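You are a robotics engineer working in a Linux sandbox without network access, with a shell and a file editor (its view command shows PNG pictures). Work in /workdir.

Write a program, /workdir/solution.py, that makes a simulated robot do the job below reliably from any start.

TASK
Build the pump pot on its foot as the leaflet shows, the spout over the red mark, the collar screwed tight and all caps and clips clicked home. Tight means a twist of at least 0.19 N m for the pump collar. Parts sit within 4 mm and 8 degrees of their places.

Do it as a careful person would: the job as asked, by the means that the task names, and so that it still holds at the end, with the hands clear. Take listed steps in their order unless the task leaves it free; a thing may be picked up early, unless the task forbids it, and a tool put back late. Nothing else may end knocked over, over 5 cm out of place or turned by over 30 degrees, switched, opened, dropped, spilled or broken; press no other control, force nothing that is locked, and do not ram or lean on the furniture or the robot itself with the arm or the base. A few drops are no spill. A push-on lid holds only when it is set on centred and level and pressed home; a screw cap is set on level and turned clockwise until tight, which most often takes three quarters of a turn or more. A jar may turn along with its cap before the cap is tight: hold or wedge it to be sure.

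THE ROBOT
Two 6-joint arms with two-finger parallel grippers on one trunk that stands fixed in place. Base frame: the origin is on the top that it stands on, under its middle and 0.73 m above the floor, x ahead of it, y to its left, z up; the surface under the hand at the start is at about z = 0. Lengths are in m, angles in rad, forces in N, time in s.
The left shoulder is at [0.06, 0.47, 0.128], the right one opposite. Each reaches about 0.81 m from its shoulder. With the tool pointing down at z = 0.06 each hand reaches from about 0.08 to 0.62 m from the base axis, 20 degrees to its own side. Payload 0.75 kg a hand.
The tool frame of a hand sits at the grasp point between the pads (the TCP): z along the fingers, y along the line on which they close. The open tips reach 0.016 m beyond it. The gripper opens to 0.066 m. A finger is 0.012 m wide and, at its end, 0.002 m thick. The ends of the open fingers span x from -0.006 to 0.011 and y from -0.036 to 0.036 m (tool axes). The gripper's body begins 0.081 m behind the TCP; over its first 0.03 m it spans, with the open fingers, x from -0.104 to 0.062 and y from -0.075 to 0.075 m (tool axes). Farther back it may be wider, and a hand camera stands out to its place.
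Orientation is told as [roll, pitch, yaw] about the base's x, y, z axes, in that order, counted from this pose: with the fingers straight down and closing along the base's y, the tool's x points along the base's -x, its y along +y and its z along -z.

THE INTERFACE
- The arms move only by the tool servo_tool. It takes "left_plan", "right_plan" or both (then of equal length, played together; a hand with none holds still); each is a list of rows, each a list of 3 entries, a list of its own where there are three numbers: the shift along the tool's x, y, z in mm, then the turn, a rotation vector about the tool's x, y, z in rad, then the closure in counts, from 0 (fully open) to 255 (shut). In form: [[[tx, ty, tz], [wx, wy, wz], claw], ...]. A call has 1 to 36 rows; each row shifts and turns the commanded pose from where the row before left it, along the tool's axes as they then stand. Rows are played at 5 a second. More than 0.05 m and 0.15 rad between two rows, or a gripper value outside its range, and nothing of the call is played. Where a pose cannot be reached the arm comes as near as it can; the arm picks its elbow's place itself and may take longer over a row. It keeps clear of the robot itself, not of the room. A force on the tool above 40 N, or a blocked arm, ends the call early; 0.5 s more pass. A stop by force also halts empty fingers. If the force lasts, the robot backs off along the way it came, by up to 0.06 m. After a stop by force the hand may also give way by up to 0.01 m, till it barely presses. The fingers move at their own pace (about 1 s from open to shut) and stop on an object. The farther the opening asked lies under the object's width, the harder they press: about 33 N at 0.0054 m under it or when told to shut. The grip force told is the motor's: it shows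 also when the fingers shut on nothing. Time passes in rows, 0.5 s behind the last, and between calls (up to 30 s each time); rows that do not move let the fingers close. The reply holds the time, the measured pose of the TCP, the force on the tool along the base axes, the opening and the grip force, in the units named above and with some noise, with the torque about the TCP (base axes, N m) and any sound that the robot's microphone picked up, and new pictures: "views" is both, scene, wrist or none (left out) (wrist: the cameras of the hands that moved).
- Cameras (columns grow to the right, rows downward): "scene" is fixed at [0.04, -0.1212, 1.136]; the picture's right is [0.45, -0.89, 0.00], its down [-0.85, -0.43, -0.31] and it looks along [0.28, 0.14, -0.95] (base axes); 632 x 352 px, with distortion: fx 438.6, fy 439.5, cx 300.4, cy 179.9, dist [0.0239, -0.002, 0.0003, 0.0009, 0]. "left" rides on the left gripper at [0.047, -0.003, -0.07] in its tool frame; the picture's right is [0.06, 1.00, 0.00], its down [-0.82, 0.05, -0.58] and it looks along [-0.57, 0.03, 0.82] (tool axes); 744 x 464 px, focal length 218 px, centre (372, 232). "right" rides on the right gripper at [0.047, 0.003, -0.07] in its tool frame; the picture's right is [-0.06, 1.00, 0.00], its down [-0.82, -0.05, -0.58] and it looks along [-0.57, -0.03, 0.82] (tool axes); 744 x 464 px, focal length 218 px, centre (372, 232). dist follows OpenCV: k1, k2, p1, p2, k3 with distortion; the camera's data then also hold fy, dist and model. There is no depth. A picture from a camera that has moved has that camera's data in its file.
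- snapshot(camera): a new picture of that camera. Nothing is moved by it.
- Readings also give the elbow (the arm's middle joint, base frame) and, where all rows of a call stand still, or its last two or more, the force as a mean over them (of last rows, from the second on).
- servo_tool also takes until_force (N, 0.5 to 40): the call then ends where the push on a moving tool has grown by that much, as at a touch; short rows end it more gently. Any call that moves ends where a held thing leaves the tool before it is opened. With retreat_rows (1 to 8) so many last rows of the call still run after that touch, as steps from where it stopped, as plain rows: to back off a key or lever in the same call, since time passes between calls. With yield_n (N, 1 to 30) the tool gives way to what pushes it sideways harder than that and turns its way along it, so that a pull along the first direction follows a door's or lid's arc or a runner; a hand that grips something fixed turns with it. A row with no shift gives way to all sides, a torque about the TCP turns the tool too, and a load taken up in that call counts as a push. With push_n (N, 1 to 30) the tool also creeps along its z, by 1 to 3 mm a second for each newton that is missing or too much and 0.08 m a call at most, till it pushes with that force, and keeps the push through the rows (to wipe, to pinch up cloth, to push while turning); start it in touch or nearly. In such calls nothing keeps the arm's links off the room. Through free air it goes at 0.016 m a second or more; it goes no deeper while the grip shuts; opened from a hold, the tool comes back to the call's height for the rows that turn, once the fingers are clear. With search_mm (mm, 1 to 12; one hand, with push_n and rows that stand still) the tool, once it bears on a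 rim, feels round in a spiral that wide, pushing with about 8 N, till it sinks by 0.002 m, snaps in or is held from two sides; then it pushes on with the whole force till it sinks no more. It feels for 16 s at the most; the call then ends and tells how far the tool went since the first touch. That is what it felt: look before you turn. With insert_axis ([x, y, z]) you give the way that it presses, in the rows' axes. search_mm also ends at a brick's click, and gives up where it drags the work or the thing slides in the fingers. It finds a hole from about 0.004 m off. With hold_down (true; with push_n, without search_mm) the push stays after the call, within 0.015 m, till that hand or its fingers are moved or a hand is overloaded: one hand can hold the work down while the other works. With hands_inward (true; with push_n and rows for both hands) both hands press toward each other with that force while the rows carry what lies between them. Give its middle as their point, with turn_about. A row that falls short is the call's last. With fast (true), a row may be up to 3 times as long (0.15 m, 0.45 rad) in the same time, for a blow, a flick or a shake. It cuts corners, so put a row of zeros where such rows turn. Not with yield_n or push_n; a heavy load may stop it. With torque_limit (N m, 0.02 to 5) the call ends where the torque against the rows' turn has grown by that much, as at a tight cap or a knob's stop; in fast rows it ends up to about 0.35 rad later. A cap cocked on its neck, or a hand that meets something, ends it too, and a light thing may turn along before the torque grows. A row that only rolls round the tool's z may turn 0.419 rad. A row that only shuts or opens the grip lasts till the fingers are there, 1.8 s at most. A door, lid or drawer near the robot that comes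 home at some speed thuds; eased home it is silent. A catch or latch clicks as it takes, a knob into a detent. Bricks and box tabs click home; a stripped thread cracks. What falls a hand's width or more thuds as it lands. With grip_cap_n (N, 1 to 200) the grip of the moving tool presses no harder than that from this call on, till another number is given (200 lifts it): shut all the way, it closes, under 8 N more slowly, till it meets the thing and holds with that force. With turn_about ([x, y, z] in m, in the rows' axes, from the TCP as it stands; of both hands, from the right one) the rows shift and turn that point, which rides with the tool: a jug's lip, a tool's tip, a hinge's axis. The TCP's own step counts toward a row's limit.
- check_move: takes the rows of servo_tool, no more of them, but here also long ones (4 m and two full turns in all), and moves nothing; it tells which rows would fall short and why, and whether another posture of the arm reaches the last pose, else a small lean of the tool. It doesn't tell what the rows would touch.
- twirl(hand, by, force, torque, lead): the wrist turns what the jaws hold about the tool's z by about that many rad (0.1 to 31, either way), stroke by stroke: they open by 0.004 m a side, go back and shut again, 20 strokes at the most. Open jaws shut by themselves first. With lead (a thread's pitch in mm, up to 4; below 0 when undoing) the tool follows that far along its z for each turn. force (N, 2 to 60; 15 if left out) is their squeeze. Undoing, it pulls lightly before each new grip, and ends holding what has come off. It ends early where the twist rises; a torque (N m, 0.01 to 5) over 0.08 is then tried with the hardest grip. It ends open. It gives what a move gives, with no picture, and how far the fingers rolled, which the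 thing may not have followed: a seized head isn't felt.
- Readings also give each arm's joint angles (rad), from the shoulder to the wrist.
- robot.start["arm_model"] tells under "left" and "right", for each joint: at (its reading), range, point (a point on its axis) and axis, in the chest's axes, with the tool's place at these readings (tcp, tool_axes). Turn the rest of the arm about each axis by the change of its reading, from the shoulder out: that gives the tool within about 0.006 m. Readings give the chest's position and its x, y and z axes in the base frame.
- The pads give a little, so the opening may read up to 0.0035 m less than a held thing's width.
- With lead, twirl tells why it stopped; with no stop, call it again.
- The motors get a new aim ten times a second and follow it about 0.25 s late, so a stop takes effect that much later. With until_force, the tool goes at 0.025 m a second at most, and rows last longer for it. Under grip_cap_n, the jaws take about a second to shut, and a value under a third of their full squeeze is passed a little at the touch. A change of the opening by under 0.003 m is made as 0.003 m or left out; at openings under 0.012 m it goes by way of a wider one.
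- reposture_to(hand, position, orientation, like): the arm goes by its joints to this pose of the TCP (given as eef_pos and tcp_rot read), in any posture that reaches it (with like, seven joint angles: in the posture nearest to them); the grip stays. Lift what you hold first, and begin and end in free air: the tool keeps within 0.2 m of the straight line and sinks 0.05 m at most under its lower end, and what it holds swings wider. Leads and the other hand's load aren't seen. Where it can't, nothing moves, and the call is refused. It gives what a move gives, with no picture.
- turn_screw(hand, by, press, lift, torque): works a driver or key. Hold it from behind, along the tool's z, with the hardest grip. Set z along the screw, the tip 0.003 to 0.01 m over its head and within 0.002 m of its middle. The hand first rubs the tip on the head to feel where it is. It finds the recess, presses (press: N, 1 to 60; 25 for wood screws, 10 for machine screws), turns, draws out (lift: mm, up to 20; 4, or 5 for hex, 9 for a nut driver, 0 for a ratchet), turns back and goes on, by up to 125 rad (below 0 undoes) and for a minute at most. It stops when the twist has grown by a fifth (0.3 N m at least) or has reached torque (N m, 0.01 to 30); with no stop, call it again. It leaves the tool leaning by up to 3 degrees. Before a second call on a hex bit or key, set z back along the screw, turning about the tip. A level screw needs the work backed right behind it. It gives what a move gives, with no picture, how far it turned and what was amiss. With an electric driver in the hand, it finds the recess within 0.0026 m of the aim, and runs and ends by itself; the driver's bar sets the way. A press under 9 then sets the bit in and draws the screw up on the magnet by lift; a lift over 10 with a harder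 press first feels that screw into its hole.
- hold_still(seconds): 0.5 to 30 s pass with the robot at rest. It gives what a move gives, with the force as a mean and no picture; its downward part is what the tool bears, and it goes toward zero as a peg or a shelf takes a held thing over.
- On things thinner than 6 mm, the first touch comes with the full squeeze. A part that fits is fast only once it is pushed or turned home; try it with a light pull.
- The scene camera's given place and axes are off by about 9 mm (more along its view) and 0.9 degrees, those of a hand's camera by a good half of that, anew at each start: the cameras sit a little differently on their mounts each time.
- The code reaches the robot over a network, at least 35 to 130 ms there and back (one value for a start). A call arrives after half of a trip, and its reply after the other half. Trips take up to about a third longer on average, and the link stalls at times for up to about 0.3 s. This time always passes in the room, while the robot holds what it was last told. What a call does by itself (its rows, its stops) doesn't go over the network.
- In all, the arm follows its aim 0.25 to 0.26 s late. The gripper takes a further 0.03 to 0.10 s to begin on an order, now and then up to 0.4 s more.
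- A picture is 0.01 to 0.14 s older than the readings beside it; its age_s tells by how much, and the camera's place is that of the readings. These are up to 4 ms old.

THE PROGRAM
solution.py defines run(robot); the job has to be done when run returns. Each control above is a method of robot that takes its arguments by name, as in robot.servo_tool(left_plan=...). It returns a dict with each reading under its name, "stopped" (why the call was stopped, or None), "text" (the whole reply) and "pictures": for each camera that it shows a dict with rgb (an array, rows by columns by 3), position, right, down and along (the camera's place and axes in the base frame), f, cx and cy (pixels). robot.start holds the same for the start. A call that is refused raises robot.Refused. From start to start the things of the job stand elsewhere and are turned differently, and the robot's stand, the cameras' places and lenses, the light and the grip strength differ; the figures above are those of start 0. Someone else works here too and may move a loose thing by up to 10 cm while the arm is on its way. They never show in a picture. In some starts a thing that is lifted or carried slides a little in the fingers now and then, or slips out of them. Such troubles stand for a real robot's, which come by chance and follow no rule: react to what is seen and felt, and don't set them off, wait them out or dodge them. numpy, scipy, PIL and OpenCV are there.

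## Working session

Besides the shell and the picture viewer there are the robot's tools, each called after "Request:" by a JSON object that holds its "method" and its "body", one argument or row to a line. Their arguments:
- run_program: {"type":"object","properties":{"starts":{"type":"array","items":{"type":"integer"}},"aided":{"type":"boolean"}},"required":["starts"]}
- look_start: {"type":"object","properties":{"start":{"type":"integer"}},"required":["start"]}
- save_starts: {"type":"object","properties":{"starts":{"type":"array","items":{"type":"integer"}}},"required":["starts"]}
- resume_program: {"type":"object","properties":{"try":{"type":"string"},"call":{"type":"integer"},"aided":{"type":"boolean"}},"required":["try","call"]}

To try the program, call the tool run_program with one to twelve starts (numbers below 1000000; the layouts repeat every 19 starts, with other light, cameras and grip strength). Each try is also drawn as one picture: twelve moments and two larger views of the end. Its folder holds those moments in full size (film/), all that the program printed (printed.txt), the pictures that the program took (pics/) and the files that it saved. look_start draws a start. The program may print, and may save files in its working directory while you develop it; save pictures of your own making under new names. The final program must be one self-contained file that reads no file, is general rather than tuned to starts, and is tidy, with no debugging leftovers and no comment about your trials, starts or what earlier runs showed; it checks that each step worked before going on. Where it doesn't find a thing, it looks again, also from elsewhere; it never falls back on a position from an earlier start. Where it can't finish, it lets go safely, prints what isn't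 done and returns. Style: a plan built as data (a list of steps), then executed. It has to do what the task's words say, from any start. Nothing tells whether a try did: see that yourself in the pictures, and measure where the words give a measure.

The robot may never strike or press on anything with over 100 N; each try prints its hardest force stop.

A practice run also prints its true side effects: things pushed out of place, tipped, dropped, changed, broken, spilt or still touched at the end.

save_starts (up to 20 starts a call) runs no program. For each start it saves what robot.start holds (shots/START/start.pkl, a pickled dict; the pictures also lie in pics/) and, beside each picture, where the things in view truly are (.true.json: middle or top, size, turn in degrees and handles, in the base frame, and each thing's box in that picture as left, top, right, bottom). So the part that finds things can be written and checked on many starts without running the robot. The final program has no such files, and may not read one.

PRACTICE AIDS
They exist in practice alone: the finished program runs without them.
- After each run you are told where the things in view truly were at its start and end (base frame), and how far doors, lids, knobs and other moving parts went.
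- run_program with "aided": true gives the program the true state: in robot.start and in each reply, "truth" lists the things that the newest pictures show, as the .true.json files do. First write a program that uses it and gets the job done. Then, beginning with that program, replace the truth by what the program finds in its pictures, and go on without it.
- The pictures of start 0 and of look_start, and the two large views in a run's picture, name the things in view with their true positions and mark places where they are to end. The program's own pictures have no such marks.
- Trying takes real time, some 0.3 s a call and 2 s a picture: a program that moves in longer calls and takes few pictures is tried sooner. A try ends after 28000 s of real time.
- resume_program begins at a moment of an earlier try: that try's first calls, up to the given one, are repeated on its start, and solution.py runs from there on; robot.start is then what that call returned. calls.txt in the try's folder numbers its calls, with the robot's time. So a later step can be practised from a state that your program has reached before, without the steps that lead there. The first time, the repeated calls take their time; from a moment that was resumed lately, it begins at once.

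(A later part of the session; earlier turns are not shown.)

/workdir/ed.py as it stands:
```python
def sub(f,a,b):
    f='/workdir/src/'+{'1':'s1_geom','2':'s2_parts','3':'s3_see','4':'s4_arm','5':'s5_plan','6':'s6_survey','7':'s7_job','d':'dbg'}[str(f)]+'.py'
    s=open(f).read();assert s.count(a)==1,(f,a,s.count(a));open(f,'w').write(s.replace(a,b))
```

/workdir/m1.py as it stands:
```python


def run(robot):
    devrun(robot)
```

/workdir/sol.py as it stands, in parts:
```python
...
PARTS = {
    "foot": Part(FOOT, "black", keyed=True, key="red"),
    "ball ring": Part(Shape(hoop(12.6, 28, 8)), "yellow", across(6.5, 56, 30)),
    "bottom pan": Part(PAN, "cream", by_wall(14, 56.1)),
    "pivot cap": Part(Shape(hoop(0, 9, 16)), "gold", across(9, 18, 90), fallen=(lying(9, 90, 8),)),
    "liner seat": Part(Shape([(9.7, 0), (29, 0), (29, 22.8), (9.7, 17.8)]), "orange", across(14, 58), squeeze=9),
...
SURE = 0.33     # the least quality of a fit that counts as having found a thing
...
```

```bash
cd /workdir; for r in runs/036_* runs/039_*; do a=$(stat -c %Y $r/ck_0.pkl); b=$(stat -c %Y $r/log.txt); echo $r $(date -d @$a +%H:%M) $(date -d @$b +%H:%M) $(( (b-a)/60 ))min $(tail -n 400 $r/log.txt | grep -o '^\[[0-9]* [0-9]*\]' | tail -1); done; grep -h '!!' runs/03[569]_*/log.txt | sed 's/^\[[0-9 ]*\] !! //' | sort | uniq -c | sort -rn | head -50
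```

```text
runs/036_start20 01:22 02:23 61min [1321 1683]
runs/036_start23 01:23 01:55 32min [802 1110]
runs/036_start24 01:23 01:54 31min [796 1100]
runs/036_start27 01:21 02:53 91min [1791 2218]
runs/036_start31 01:23 02:22 59min [1383 1603]
runs/036_start32 01:19 02:07 47min [1065 1389]
runs/036_start33 01:23 02:08 45min [1046 1333]
runs/036_start36 01:21 01:57 36min [822 1177]
runs/036_start37 01:21 02:34 73min [1392 1816]
runs/036_start38 01:22 02:33 70min [1537 1824]
runs/036_start45 01:22 01:53 31min [756 1068]
runs/036_start53 01:22 02:43 81min [1746 2254]
runs/039_start57 04:12 05:01 49min [1286 1647]
runs/039_start59 04:11 05:02 50min [1435 1819]
runs/039_start61 04:12 05:08 56min [1617 2168]
runs/039_start62 04:10 05:16 65min [1790 2368]
runs/039_start63 04:10 05:45 94min [2449 2901]
runs/039_start64 04:12 05:22 70min [1650 2192]
runs/039_start66 04:12 05:06 53min [1824 2112]
runs/039_start67 04:12 05:02 50min [1414 1848]
runs/039_start69 04:12 05:00 48min [1419 1813]
runs/039_start70 04:12 04:41 29min [948 1353]
runs/039_start71 04:11 05:00 49min [1298 1644]
runs/039_start74 04:10 05:25 74min [2154 2312]
     12 fit neck seal: the neck seal does not sit in its place
     12 BUILT owed 0
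     10 fit neck seal: the neck seal is nowhere to be seen
     10 BUILT
      6 fit spout: the spout does not go into its place
      5 fit handle: the handle is nowhere to be seen
      5 fit handle: the handle does not go into its place
      5 fit collar: the collar does not go into its place
      4 fit trim band: the trim band is nowhere to be seen
      4 fit spring: the spring does not go into its place
      4 fit spout: the foot is nowhere to be seen
      3 fit trim band: the trim band does not sit in its place
      3 fit steel jacket: the steel jacket is not where it was
      3 fit spout: the pot is not where it was
      3 fit spout: something near the spout has been moved
      3 fit riser tube: the fingers do not get round the riser tube
      3 fit neck seal: the pot is not where it was
      3 GAVE UP 9 fit neck seal
      3 GAVE UP 12 fit spout
      2 fit trim band: the trim band does not sit right in the hand
      2 fit steel jacket: the right arm cannot reach that far
      2 fit spring: the right arm cannot go that way
      2 fit spout: the spout is not where it was
      2 fit spout: the right arm cannot reach that far
      2 fit spout: no hand can take the spout
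      2 fit riser tube: the riser tube is not where it was
      2 fit neck seal: the right arm cannot go that way
      2 fit handle: the handle has shifted in the hand
      2 fit collar: the right hand is empty
      2 fit bottom pan: the bottom pan is not where it was
      1 fit trim band: the trim band is not where it was
      1 fit steel jacket: the right hand is empty
      1 fit spring: the spring is not where it was
      1 fit spout: the right arm was stopped: stopped in row 11 (right hand): the force on the tool passed its limit at 40 N (the readings are from after the stop); the commanded pose is now the measured one
      1 fit spout: the left arm did not get where it was sent
      1 fit spout: the left arm cannot reach that far
      1 fit spout: the left arm cannot go that way
      1 fit shoulder: the shoulder is not where it was
      1 fit shoulder: the left hand is empty
      1 fit shoulder: something near the shoulder has been moved
      1 fit riser tube: the right arm was stopped: stopped in row 1 (right hand): the force on the tool passed its limit at 44 N (the readings are from after the stop); the commanded pose is now the measured one
      1 fit riser tube: the right arm did not get where it was sent
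      1 fit press cap: the press cap is not where it was
      1 fit neck seal: no hand can take the neck seal
      1 fit liner seat: the fingers do not get round the liner seat
      1 fit liner seat: something near the liner seat has been moved
      1 fit handle: the foot is nowhere to be seen
      1 fit glass liner: the glass liner is not where it was
      1 fit glass liner: the glass liner does not sit right in the hand
      1 fit collar: the right arm cannot reach that far
```

```bash
cd /workdir; export OMP_NUM_THREADS=1
python - <<'E'
from ed import sub
sub(6,"> SURE and found.count > 60:\n                scene.held","> SURE and found.count > 35:\n                scene.held")
sub(7,'''        round_part = PARTS[name].spins''','''        scene.doubts.discard(name)
        round_part = PARTS[name].spins''')
E
cat src/s4_arm.py; sed -n 125,311p src/s5_plan.py
```

```text
# ---------------------------------------------------------------- the arms

UPPER_ARM, UPPER_BEND, FOREARM, HAND = np.hypot(0.3, 0.06), np.arctan2(0.06, 0.3), 0.3, 0.2
JOINT_LOW = np.array([-2.9, -1.7, 0.42, -2.93, 0.22, -2.93])        # the wrist is never straightened
JOINT_HIGH = np.array([2.9, 1.15, 3.0, 2.93, 2.08, 2.93])
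STIFFNESS = np.array([170.0, 230.0, 300.0, 60.0, 80.0, 20.0])                       # N m / rad
FRICTION = np.array([1.5, 16, 5.5, 1.5, 5, 2]) / 1000       # how far a moving joint lags behind its aim
SAG = np.array([0, -5, 0, 2, 0, 0]) / 1000
NEAR_ENOUGH = np.array([1.5, 4, 3, 3, 3, 4]) / 1000
SHUT, EMPTY = 255, 0.0013        # the closure of a grip, and the width under which it holds nothing
ROLL_PITCH_YAW_ZERO = np.diag([-1.0, 1.0, -1.0])


def hand_balls(width):
    """Balls (x, y, z, radius) that fill the hand, with the room that each piece of it is to be given."""
    balls = [(x, y, z, 0.008) for x in (-0.012, 0.011) for y in np.linspace(-0.071, 0.071, 10) for z in (-0.079, -0.091)]
    balls += [(0.047, 0, -0.079, 0.019), (-0.085, 0, -0.114, 0.035), (-0.05, 0, -0.118, 0.027), (-0.028, 0, -0.086, 0.02),
              (-0.016, 0, -0.116, 0.034), (-0.01, 0, -0.157, 0.046), (0, 0, -0.2, 0.047)]
    for back in (0.002, 0.007, 0.014, 0.024, 0.038, 0.054, 0.07, 0.083):
        inner, outer = 0.07 * back, min(0.44 * back + 0.0005, 0.028)
        radius = (outer - inner) / 2
        low, high = max(-0.0021 - 0.36 * back, -0.029), min(0.0083 + 0.24 * back, 0.026)
        balls += [(x, side * (width / 2 + inner + radius), 0.016 - back, radius + 0.03 * back)
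                  for side in (-1, 1) for x in np.linspace(low + radius, high - radius, 3)]
    return np.array(balls)


class Arm:
    """One arm. Its joint angles q are those that it reads; poses are true ones, by way of the calibration."""

    def __init__(self, robot, side):
        self.robot, self.side = robot, side
        self.sign = -1 if side == "left" else 1
        self.shoulder = np.array([0.06, -0.47 * self.sign, 0.128])
        self.home = np.array([0.0, -0.35, 1.75, 0.0, 1.55, 0.0])
        self.errors = np.zeros(17)      # joint offsets, tilt and shift of the base, turn and shift of the camera
        self.sag, self.way = SAG.copy(), np.zeros(6)
        self.read(robot.start)
        self.aim, self.claw = self.q.copy(), 0
        self.mount = inv(self.links(self.q)[2]) @ camera_pose(robot.start["pictures"][side])
        self.table = None               # the colour of the table to its camera
        self.clicks = 0                 # how many were heard while it moved, less the pops of clips that came apart
        self.barred = []                # postures that it could not be taken to
        self.adrift = False             # whether it has been stopped since its aim was last known exactly

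    # ---- kinematics

    def links(self, q):
        """The poses of upper arm, forearm and tool of an arm without errors."""
        q = np.moveaxis(q, -1, 0)
        upper = shift(*self.shoulder) @ turn(Z, self.sign * q[0]) @ turn(Y, q[1])
        fore = upper @ shift(0.06, 0, 0.3) @ turn(Y, q[2])
        wrist = turn(Z, self.sign * q[3]) @ turn(Y, q[4]) @ turn(Z, self.sign * q[5])
        return upper, fore, fore @ shift(z=FOREARM) @ wrist @ shift(z=HAND)

    def solve(self, T):
        """The joint angles of an arm without errors; NaN where T is out of reach."""
        wrist = T[..., :3, 3] - T[..., :3, 2] * HAND - self.shoulder
        heading = np.arctan2(wrist[..., 1], wrist[..., 0])
        cosine = ((wrist ** 2).sum(-1) - UPPER_ARM ** 2 - FOREARM ** 2) / (2 * UPPER_ARM * FOREARM)
        bend = np.arccos(np.clip(cosine, -1, 1))
        lean = (np.arctan2(norm(wrist[..., :2]), wrist[..., 2])
                - np.arctan2(FOREARM * np.sin(bend), UPPER_ARM + FOREARM * np.cos(bend)))
        M = turn(Y, -lean - bend) @ turn(Z, -heading) @ T
        roll = self.sign * np.arctan2(M[..., 1, 2], M[..., 0, 2])
        spin = self.sign * np.arctan2(M[..., 2, 1], -M[..., 2, 0])
        q = np.stack([self.sign * heading, lean - UPPER_BEND, bend + UPPER_BEND, roll,
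                      np.arccos(np.clip(M[..., 2, 2], -1, 1)), spin], -1)
        return np.where((abs(cosine) < 1)[..., None], q, np.nan)

    def base(self, errors):
        return shift(*self.shoulder) @ twist(np.r_[errors[6:8], 0, errors[8:11]]) @ shift(*-self.shoulder)

    def tool(self, q=None, errors=None):
        q, errors = self.q if q is None else q, self.errors if errors is None else errors
        return self.base(errors) @ self.links(q + errors[:6])[2]

    def lens(self, errors=None):
        """The camera in the tool's frame."""
        return self.mount @ twist((self.errors if errors is None else errors)[11:])

    def joints(self, T):
        """The joint angles that bring the tool to T; NaN where there are none."""
        q = self.solve(inv(self.base(self.errors)) @ T) - self.errors[:6]
        return np.where(((q > JOINT_LOW) & (q < JOINT_HIGH)).all(-1)[..., None], q, np.nan)

    def balls(self, q, in_hand):
        """The middles and radii of balls that fill the arm and those given in the tool's frame."""
        upper, fore, tool = (self.base(self.errors) @ link for link in self.links(q + self.errors[:6]))
        on_upper = np.array([(0, 0, 0.12, 0.05), (0, 0, 0.19, 0.045), (0, 0, 0.25, 0.045), (0, 0, 0.3, 0.05)])
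        on_fore = np.c_[np.zeros((6, 2)), np.linspace(0, 0.25, 6), (0.06, 0.05, 0.04, 0.04, 0.045, 0.045)]
        sets = ((upper, on_upper), (fore, on_fore), (tool, in_hand))
        middles = [balls[:, :3] @ np.swapaxes(T[..., :3, :3], -1, -2) + T[..., None, :3, 3] for T, balls in sets]
        return np.concatenate(middles, -2), np.concatenate([balls[:, 3] for _, balls in sets])

    def give(self, point, wrench):
        """How far the aim has to lie beyond the joints for the tool to exert a torque and force at a point."""
        T = self.tool()
        motions = [untwist(shift(*-point) @ self.tool(self.q + step) @ inv(T) @ shift(*point)) / 1e-4
                   for step in np.eye(6) * 1e-4]
        return np.array(motions) @ wrench / STIFFNESS

    # ---- motion

    def read(self, reply):
        rotation = Rotation.from_euler("xyz", reply[self.side + "_tcp_rot"]).as_matrix() @ ROLL_PITCH_YAW_ZERO
        coarse = np.array(reply[self.side + "_joint angles"])[[0, 1, 3, 4, 5, 6]]
        fine = self.solve(pose(rotation, reply[self.side + "_eef_pos"]))
        self.q = fine if abs(fine - coarse).max() < 0.03 else coarse
        self.width = reply[self.side + "_width"]
        self.force = np.array(reply[self.side + "_force"])
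        self.torque = np.array(reply[self.side + "_ft_torque"])

    def play(self, aims, again=4, **options):
        """Sends the motors through a list of joint aims, one row each unless they lie too far apart."""
        qs = [self.aim]
        for aim in aims:
            step = abs(aim - qs[-1])
            count = int(max(step.sum() / 0.14, step @ [0.8, 0.8, 0.5, 0.2, 0.2, 0] / 0.048)) + 1
            move = untwist(inv(self.links(qs[-1])[2]) @ self.links(aim)[2])
            if norm(move[:3]) < 0.145 and norm(move[3:]) < 0.048 and step.max() < 0.16:
                count = 1
            qs.extend(np.linspace(qs[-1], aim, count + 1)[1:])
        poses = self.links(np.array(qs))[2]
        moves = [untwist(inv(a) @ b) for a, b in zip(poses, poses[1:])]
        rows = [[(move[3:] * 1000).tolist(), move[:3].tolist(), self.claw] for move in moves]
        for first in range(0, len(rows), 36):
            plan = {self.side + "_plan": rows[first:first + 36]}
            if len(rows) > 4 and "hand would fall short" in self.robot.check_move(**plan)["text"]:
                self.barred.append(qs[-1])
                raise NoWay(f"the {self.side} arm cannot go that way")
            reply = self.robot.servo_tool(**plan, **options)
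            self.read(reply)
            self.aim = qs[min(first + 36, len(rows))]
            self.clicks += sum(line.count("snap") + line.count("click") - line.count("pop")
                               for line in reply["text"].splitlines() if line.startswith("heard"))
            if reply["stopped"]:
                self.aim, self.adrift = self.q.copy(), True
                if "left the tool" not in reply["text"] or not again:
                    self.barred.append(self.q)
                    raise Trouble(f"the {self.side} arm was stopped: {reply['stopped']}")
                self.play([self.aim], again // 2)       # a soft part may only seem to have left: the width tells
                return self.play(qs[min(norm(qs - self.q).argmin() + 1, len(rows)):], again - 1, **options)
            if "out of reach" in reply["text"] or abs(self.q - self.aim).max() > 0.15:
                self.aim, self.adrift = self.q + self.sag + self.way * FRICTION, True
                self.barred.append(self.q)
                raise Trouble(f"the {self.side} arm did not get where it was sent")
            if self.claw == SHUT and self.width < EMPTY:
                self.claw -= 1
                raise Trouble(f"the {self.side} hand is empty")
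        return reply

    def travel(self, waypoints, pace=1.0):
        """Goes through joint angles, gently at both ends, leading each joint by the lag of its friction."""
        path = np.vstack([np.linspace(a, b, 21)[:-1] for a, b in zip([self.q] + waypoints, waypoints)] + waypoints[-1:])
        tools = self.links(path)[2]
        effort = np.maximum(norm(np.diff(tools[:, :3, 3], axis=0)) / 0.04, norm(np.diff(path, axis=0)) / 0.13) / pace
        done = np.r_[0, np.cumsum(effort + 1e-9)]
        count = int(done[-1] + min(done[-1] * 2, 3)) + 1
        speed = np.minimum(np.minimum(np.arange(count) + 1, np.arange(count, 0, -1) * 0.7), 3)
        marks = np.cumsum(speed) / speed.sum() * done[-1]
        qs = np.array([np.interp(marks, done, column) for column in path.T]).T
        aims = []
        for before, q in zip(np.vstack([self.q, qs]), qs):
            self.way = np.where(abs(q - before) > NEAR_ENOUGH / count, np.sign(q - before), self.way)
            aims.append(q + self.sag + self.way * FRICTION)
        self.play(aims)

    def learn(self, wanted, gain):
        self.sag = np.clip(self.sag + gain * np.clip(wanted - self.q, -0.008, 0.008), SAG - 0.035, SAG + 0.035)

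    def reach(self, T):
        q = self.joints(T)
        if np.isnan(q).any():
            raise NoWay(f"the {self.side} arm cannot reach that far")
        return q

    def glide(self, T, pace=0.5):
        """Moves the tool to T along a straight line."""
        start = self.tool()
        move = untwist(inv(start) @ T)
        count = int(max(norm(move[3:]) / 0.015, norm(move[:3]) / 0.1)) + 1
        qs = [self.reach(start @ twist(move * (k + 1) / count)) for k in range(count)]
        if abs(np.diff([self.q] + qs, axis=0)).max() > 0.8:
            raise NoWay(f"the {self.side} wrist would have to swing round")
        self.travel(qs, pace)
        self.learn(qs[-1], 0.3)

    def nudge(self, T, gain=0.5, beyond=0.0):
        """One small step toward T; in free air it learns how the joints sag."""
        wanted = self.reach(T)
        moving = abs(wanted - self.q) > NEAR_ENOUGH
        self.way = np.where(moving, np.sign(wanted - self.q), self.way)
        self.play([wanted + self.sag + self.way * FRICTION + beyond])
        self.learn(wanted, gain * (moving | (FRICTION < 0.003)))

    def settle(self, T, point=PAD, within=0.0005, tries=8, upright=0.4):
        """Nudges till a point of the tool lies where it does at T; a miss in height counts by the share upright."""
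        for attempt in range(tries):
            now = self.tool()
            miss = apply(T, point) - apply(now, point)
            if max(norm(miss * [1, 1, upright]), 0.06 * norm(untwist(inv(now) @ T)[:3])) < within * (1 + attempt / 8):
                break
            self.nudge(T)

    def relax(self):
        """Stays where it is, and pushes no more."""
        self.play([self.q + self.sag + self.way * FRICTION])

    def regain(self):
        """After a stop, it is not known just where the motors aim: this sets their aim anew."""
        T = self.links(self.q + SAG)[2]
        angles = Rotation.from_matrix(T[:3, :3] @ ROLL_PITCH_YAW_ZERO).as_euler("xyz")
        with suppress(self.robot.Refused):
            reply = self.robot.reposture_to(hand=self.side, position=T[:3, 3].tolist(), orientation=angles.tolist(),
                                            like=np.insert(self.q, 2, 0).tolist())
            self.aim, self.sag, self.adrift = self.q + SAG, SAG.copy(), False
            self.read(reply)

    def jaws(self, width, squeeze=200):
        self.claw = int(np.clip(round(SHUT * (1 - width / FULL_OPEN)), 0, SHUT))
        self.play([self.aim], grip_cap_n=squeeze)
            return self.clearance(arm, qs, in_hand) > needed

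        def is_clear(a, b):
            path = np.linspace(a, b, int(abs(a - b) @ [3, 3, 2, 1, 1, 1] / 0.15) + 3)
            return all(has_room(path[k::3]).all() for k in range(3))

        if is_clear(*ends):
            return [goal]
        ways = [[arm.q]], [[goal]]
        for attempt in range(500):
            wild, care = min(attempt / 40, 1.0), np.clip(1.5 - attempt / 120, 0.1, 1)
            own, others = ways[::1 if attempt % 2 else -1]
            way = own[int(len(own) * RANDOM.uniform() ** 0.6)]
            T = arm.tool(way[-1])
            moves = (UP * RANDOM.uniform(0, 0.12, (12, 1)) + RANDOM.normal(0, 0.05 * wild, (12, 3))
                     + unit((arm.shoulder - T[:3, 3]) * [1, 1, 0]) * RANDOM.uniform(0, 0.1 * wild, (12, 1)))
            vias = arm.joints(np.array([shift(*move) @ T for move in moves * RANDOM.uniform(0.3, 1.2)]))
            if RANDOM.uniform() < 0.4 * wild:
                toward = arm.home if RANDOM.uniform() < 0.5 else others[0][0]
                vias = way[-1] + (toward - way[-1]) * RANDOM.uniform(0, 1, (12, 6)) * RANDOM.uniform(0.2, 1)
            vias = vias[np.isfinite(vias).all(1)]
            via = next((via for via in vias[has_room(vias)][:2] if is_clear(way[-1], via)), None) if len(vias) else None
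            if via is None:
                continue
            own.append(way + [via])
            for other in sorted(others, key=lambda other: norm(other[-1] - via))[:2]:
                if is_clear(via, other[-1]):
                    path = (own[-1] + other[::-1])[::1 if attempt % 2 else -1]
                    for k in range(len(path) - 2, 0, -1):
                        if is_clear(path[k - 1], path[k + 1]):
                            del path[k]
                    return path[1:]
        raise NoWay(f"the {arm.side} arm has no free way")

    def way_out(self, arm):
        """Where the hand has most room to go with what it has just picked up: straight up, or back as it came."""
        T, back = arm.tool(), -arm.tool()[:3, 2]
        moves = [unit(UP + back * share) * 0.035 for share in (0, 1, 4)]
        qs = [arm.joints(np.array([shift(*move * share) @ T for share in (0.4, 0.7, 1)])) for move in moves]
        gaps = [-1 if np.isnan(q).any() else self.clearance(arm, q, self.load(arm), most=0.015).sum() for q in qs]
        return shift(*moves[np.argmax(gaps)]) @ T

    def go(self, arm, q):
        arm.travel(self.route(arm, q), 0.7 if arm in self.held else 1.0)
        if arm.adrift:
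            arm.regain()

    def park(self, arm):
        if abs(arm.q - arm.home)[:3].max() > 0.1:
            self.go(arm, arm.home)

    def rate(self, arm, tools, width, way, things, slack=0.0):
        """The cost of each tool pose, with the ways from it back along the fingers and by the given shift."""
        flat = tools.reshape(-1, 4, 4)
        qs = arm.joints(np.array([flat, flat @ shift(z=-BACK_OFF), shift(*way) @ flat, flat @ shift(z=-0.02),
                                  shift(z=way[2] / 2) @ flat]))
        q = qs[0]
        spare = np.minimum(qs - JOINT_LOW, JOINT_HIGH - qs)
        strain = (3 * np.exp(-(qs[..., 4] / 0.3) ** 2) + 5 * np.exp(-spare[..., 2] / 0.17)
                  + 4 * np.exp(-spare.min(-1) / 0.05)).max(0)
        cost = strain + 0.15 * q[:, 3] ** 2 + 0.04 * q[:, 5] ** 2 + 5 * np.maximum(abs(qs - q).max((0, 2)) - 0.6, 0)
        cost += sum(5 * (norm(q - barred) < 0.4) for barred in arm.barred)
        cost, gap = np.nan_to_num(cost, nan=np.inf), np.full(len(q), np.inf)
        for station in qs:
            live = np.isfinite(cost) & (gap > 0)
            if live.any():
                gap[live] = np.minimum(gap[live], self.clearance(arm, station[live], hand_balls(width), things, False,
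                                                                 0.012) + slack + self.slack)
        return np.where(gap > 0, cost + 0.004 / (abs(gap) + 0.002), np.inf).reshape(tools.shape[:-2])

    def rate_grasps(self, arm, name, T, way, room, alike=np.eye(4)):
        """The cost of each grasp of a part at T, with the fingers that much wider than the part."""
        part = PARTS[name]
        costs = np.empty(part.grasps.shape[:2])
        things = self.things([name]) + [(part.shape, T)]
        for width in np.unique(part.widths):
            kinds = part.widths == width
            costs[kinds] = self.rate(arm, T @ alike @ part.grasps[kinds], opening_for(width, room), way, things)
        return costs + 0.6 * part.slants[:, None] ** 2

    def best_hold(self, name, arm, taking, setting=np.zeros((1, 1)), alike=np.eye(4), room=ROOMY):
        """The cheapest grasp that does at both ends, by their costs."""
        part = PARTS[name]
        total = taking + (setting if part.keyed else setting.min(1, keepdims=True))
        kind, spin = np.unravel_index(total.argmin(), total.shape)
        return Hold(arm, part.grasps[kind, spin], part.widths[kind], total[kind, spin], alike, room)

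    def turned_to_suit(self, arm, goal, way):
        """The goal of the held part, turned about its axis as suits the arm best."""
        name, grasp = self.held[arm]
        part = PARTS[name]
        goals = goal @ turn(Z, np.arange(1 if part.keyed else part.spins) * 2 * np.pi / part.spins)
        costs = self.rate(arm, goals @ grasp, opening_for(arm.width, 0.006), way, self.things(), 0.003)
        if not np.isfinite(costs.min()):
            raise NoRoom(f"the hand has no room to set the {name} down")
        moves = np.array([untwist(inv(arm.tool()) @ T) for T in goals @ grasp])
        return goals[(costs + 20 * norm(moves[:, :3]) * (norm((arm.tool() @ inv(grasp) - goal)[:2, 3]) < 0.02)).argmin()]

    def lying_on(self, name):
        """The loose part, if any, that lies across this one."""
        shape = PARTS[name].shape
        for other, T in self.at.items():
            if other != name and other not in self.pot and PARTS[other].pinches and name not in self.pot:
                points = apply(T, PARTS[other].shape.wire(0.005))
                if T[:3, 2] @ UP < 0.9 and min(shape.distance(apply(inv(shift(z=z) @ self.at[name]), points)).min()
                                               for z in (0.005, 0.01, 0.02)) < 0:
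                    return other
        return None

    def screwing_holds(self):
        """A grasp on the tower, and one on the collar for the other hand from which it is free to make a stroke."""
        shoulder, collar = self.at["shoulder"], self.at["collar"]
        tower, part, pairs = PARTS["tower"], PARTS["collar"], []
        for arm in self.arms:
            helper = self.other(arm)
            holding = self.rate(helper, shoulder @ tower.grasps, FULL_OPEN, UP * 0, self.things())
            turning = self.rate_grasps(arm, "collar", collar, UP * 0.02, 0.006)
            turning = np.max([np.roll(turning, k, 1) for k in range(STROKE + 1)], 0)
            for kind, spin in best_of(turning, 12):
                grasps = part.grasps[kind, np.arange(spin, spin - STROKE - 1, -1)]
                qs = arm.joints(collar @ grasps)
                if not abs(np.diff(qs, axis=0)).max() < 0.8:
                    continue
                middles, radii = arm.balls(qs, hand_balls(FULL_OPEN))
                for index in best_of(holding, 30):
                    centres, sizes = helper.balls(helper.joints(shoulder @ tower.grasps[index]), hand_balls(FULL_OPEN))
                    gap = (norm(middles[:, :, None] - centres) - radii[:, None] - sizes).min()
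                    if gap > 0.004:
                        pairs.append((turning[kind, spin] + holding[index] + 0.02 / gap,
                                      Hold(helper, tower.grasps[index], tower.widths[0], 0, np.eye(4), ROOMY),
                                      Hold(arm, grasps[0], part.widths[0], 0, np.eye(4), ROOMY)))
        if not pairs:
            raise Trouble("the hands have no room to screw the collar on")
        return min(pairs, key=lambda pair: pair[0])[1:]

    def free_spots(self, name, rest, count):
        """Poses in which the part can be put on the table, with room round it, where both arms reach."""
        part = PARTS[name]
        spots = np.c_[RANDOM.uniform((0.12, -0.3), (0.42, 0.3), (600, 2)), np.full(600, 0.006)]
        angles = RANDOM.uniform(0, 2 * np.pi, 600)
        outline = apply(rest, part.shape.points[::len(part.shape.points) // 40 + 1])
        points = (outline @ turn(Z, -angles)[:, :3, :3] + spots[:, None]).reshape(-1, 3)
        room = np.full(len(points), 0.05)
        for shape, T in self.fixtures() + self.things([name]):
            near = norm(points - apply(T, shape.middle)) < shape.radius + 0.05
            room[near] = np.minimum(room[near], shape.distance(apply(inv(T), points[near])))
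            if shape.radius < part.shape.radius:
                room.reshape(600, -1)[norm(spots - T[:3, 3]) < norm(outline[:, :2]).max()] = 0
        room = room.reshape(600, -1).min(1)
        order = np.argsort(0.06 * abs(spots[:, 1]) - room + RANDOM.uniform(0, 0.02, 600))
        return [shift(*spots[k, :2]) @ turn(Z, angles[k]) @ rest for k in order if room[k] > 0.01][:count]

    def next_move(self, name, stages, goal=None, ways=None):
        """How to take a part, and where to set it down if it has no goal or no one grasp brings it there.

        The list of stages gathers the places that lead on to the goal: (place, costs of the grasps, further cost).
        """
        part, starts = PARTS[name], []
        for alike in (np.eye(4),) + part.alike:
            room = ROOMY + 2 * norm(apply(alike, UP * part.shape.high[2])[:2])
            starts += [(arm, alike, room, 40 * (room - ROOMY)
                        + self.rate_grasps(arm, name, self.at[name], UP * part.rise, room, alike)) for arm in self.arms]

        def best_of_stages(starts):
            return min(((hold.cost * (1 if stop is None else 0.5) + further, hold, stop)
                        for arm, alike, room, first in starts for stop, costs, further in stages
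                        for hold in [self.best_hold(name, arm, first, costs[arm], alike, room)]),
                       key=lambda move: move[0], default=(np.inf, None, None))

        if goal is not None and not stages:
            stages.append((None, {arm: self.rate_grasps(arm, name, goal, way, 0.008) + part.weak
                                  for arm, way in ways.items()}, 0))
        for good_enough in (4.5, 12, 1e9) if not part.tippy or self.slack > 0.005 else ():
            for rest in part.rests:
                for spot in self.free_spots(name, rest, 16) if best_of_stages(starts)[0] > good_enough else []:
                    there = {arm: self.rate_grasps(arm, name, spot, UP * RISE, ROOMY) for arm in self.arms}
                    onward = best_of_stages([(arm, np.eye(4), ROOMY, there[arm]) for arm in self.arms])[0]
                    if goal is None or np.isfinite(onward):
                        stages.append((spot, there, 1 + (0 if goal is None else onward)))
        cost, hold, stop = best_of_stages(starts)
        if np.isfinite(cost):
            return hold, stop
        self.slack += 0.002
        if self.slack > 0.005:
            raise Trouble(f"no hand can take the {name}")
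        stages.clear()
        return self.next_move(name, stages, goal, ways)
```

```bash
cd /workdir; export OMP_NUM_THREADS=1; rm -f STOP; cp -r src src_bak8; ./mk m1.py; python -c "import solution"; cat src/s[0-9]*.py src/dbg.py > sol.py; timeout 100 python kin.py 7 | tail -3 | cut -c1-200; (setsid nohup sh -c 'sleep 4920; touch /workdir/STOP' >/dev/null 2>&1 &); df -h /workdir | tail -1
```

```text
7 20 shoulder     OK  f0 ['l d203 s54', 'l d222 s34'] gap 30 t1271 cpu 0.9
7 21 handle       OK  f0 ['l 1.6 p20', 'NO VIEW', 'r d237 s62', 'NO VIEW', 'r d217 s71'] gap 22 t1355 cpu 3.1
7 22 handle       OK  f0 ['r d208 s37', 'l d197 s52', 'l d266 s55', 'l d183 s58', 'l d198 s66', 'l d278 s52'] gap 20 t1430 cpu 5.8
/dev/vda        252G   12G   70G  15% /
```

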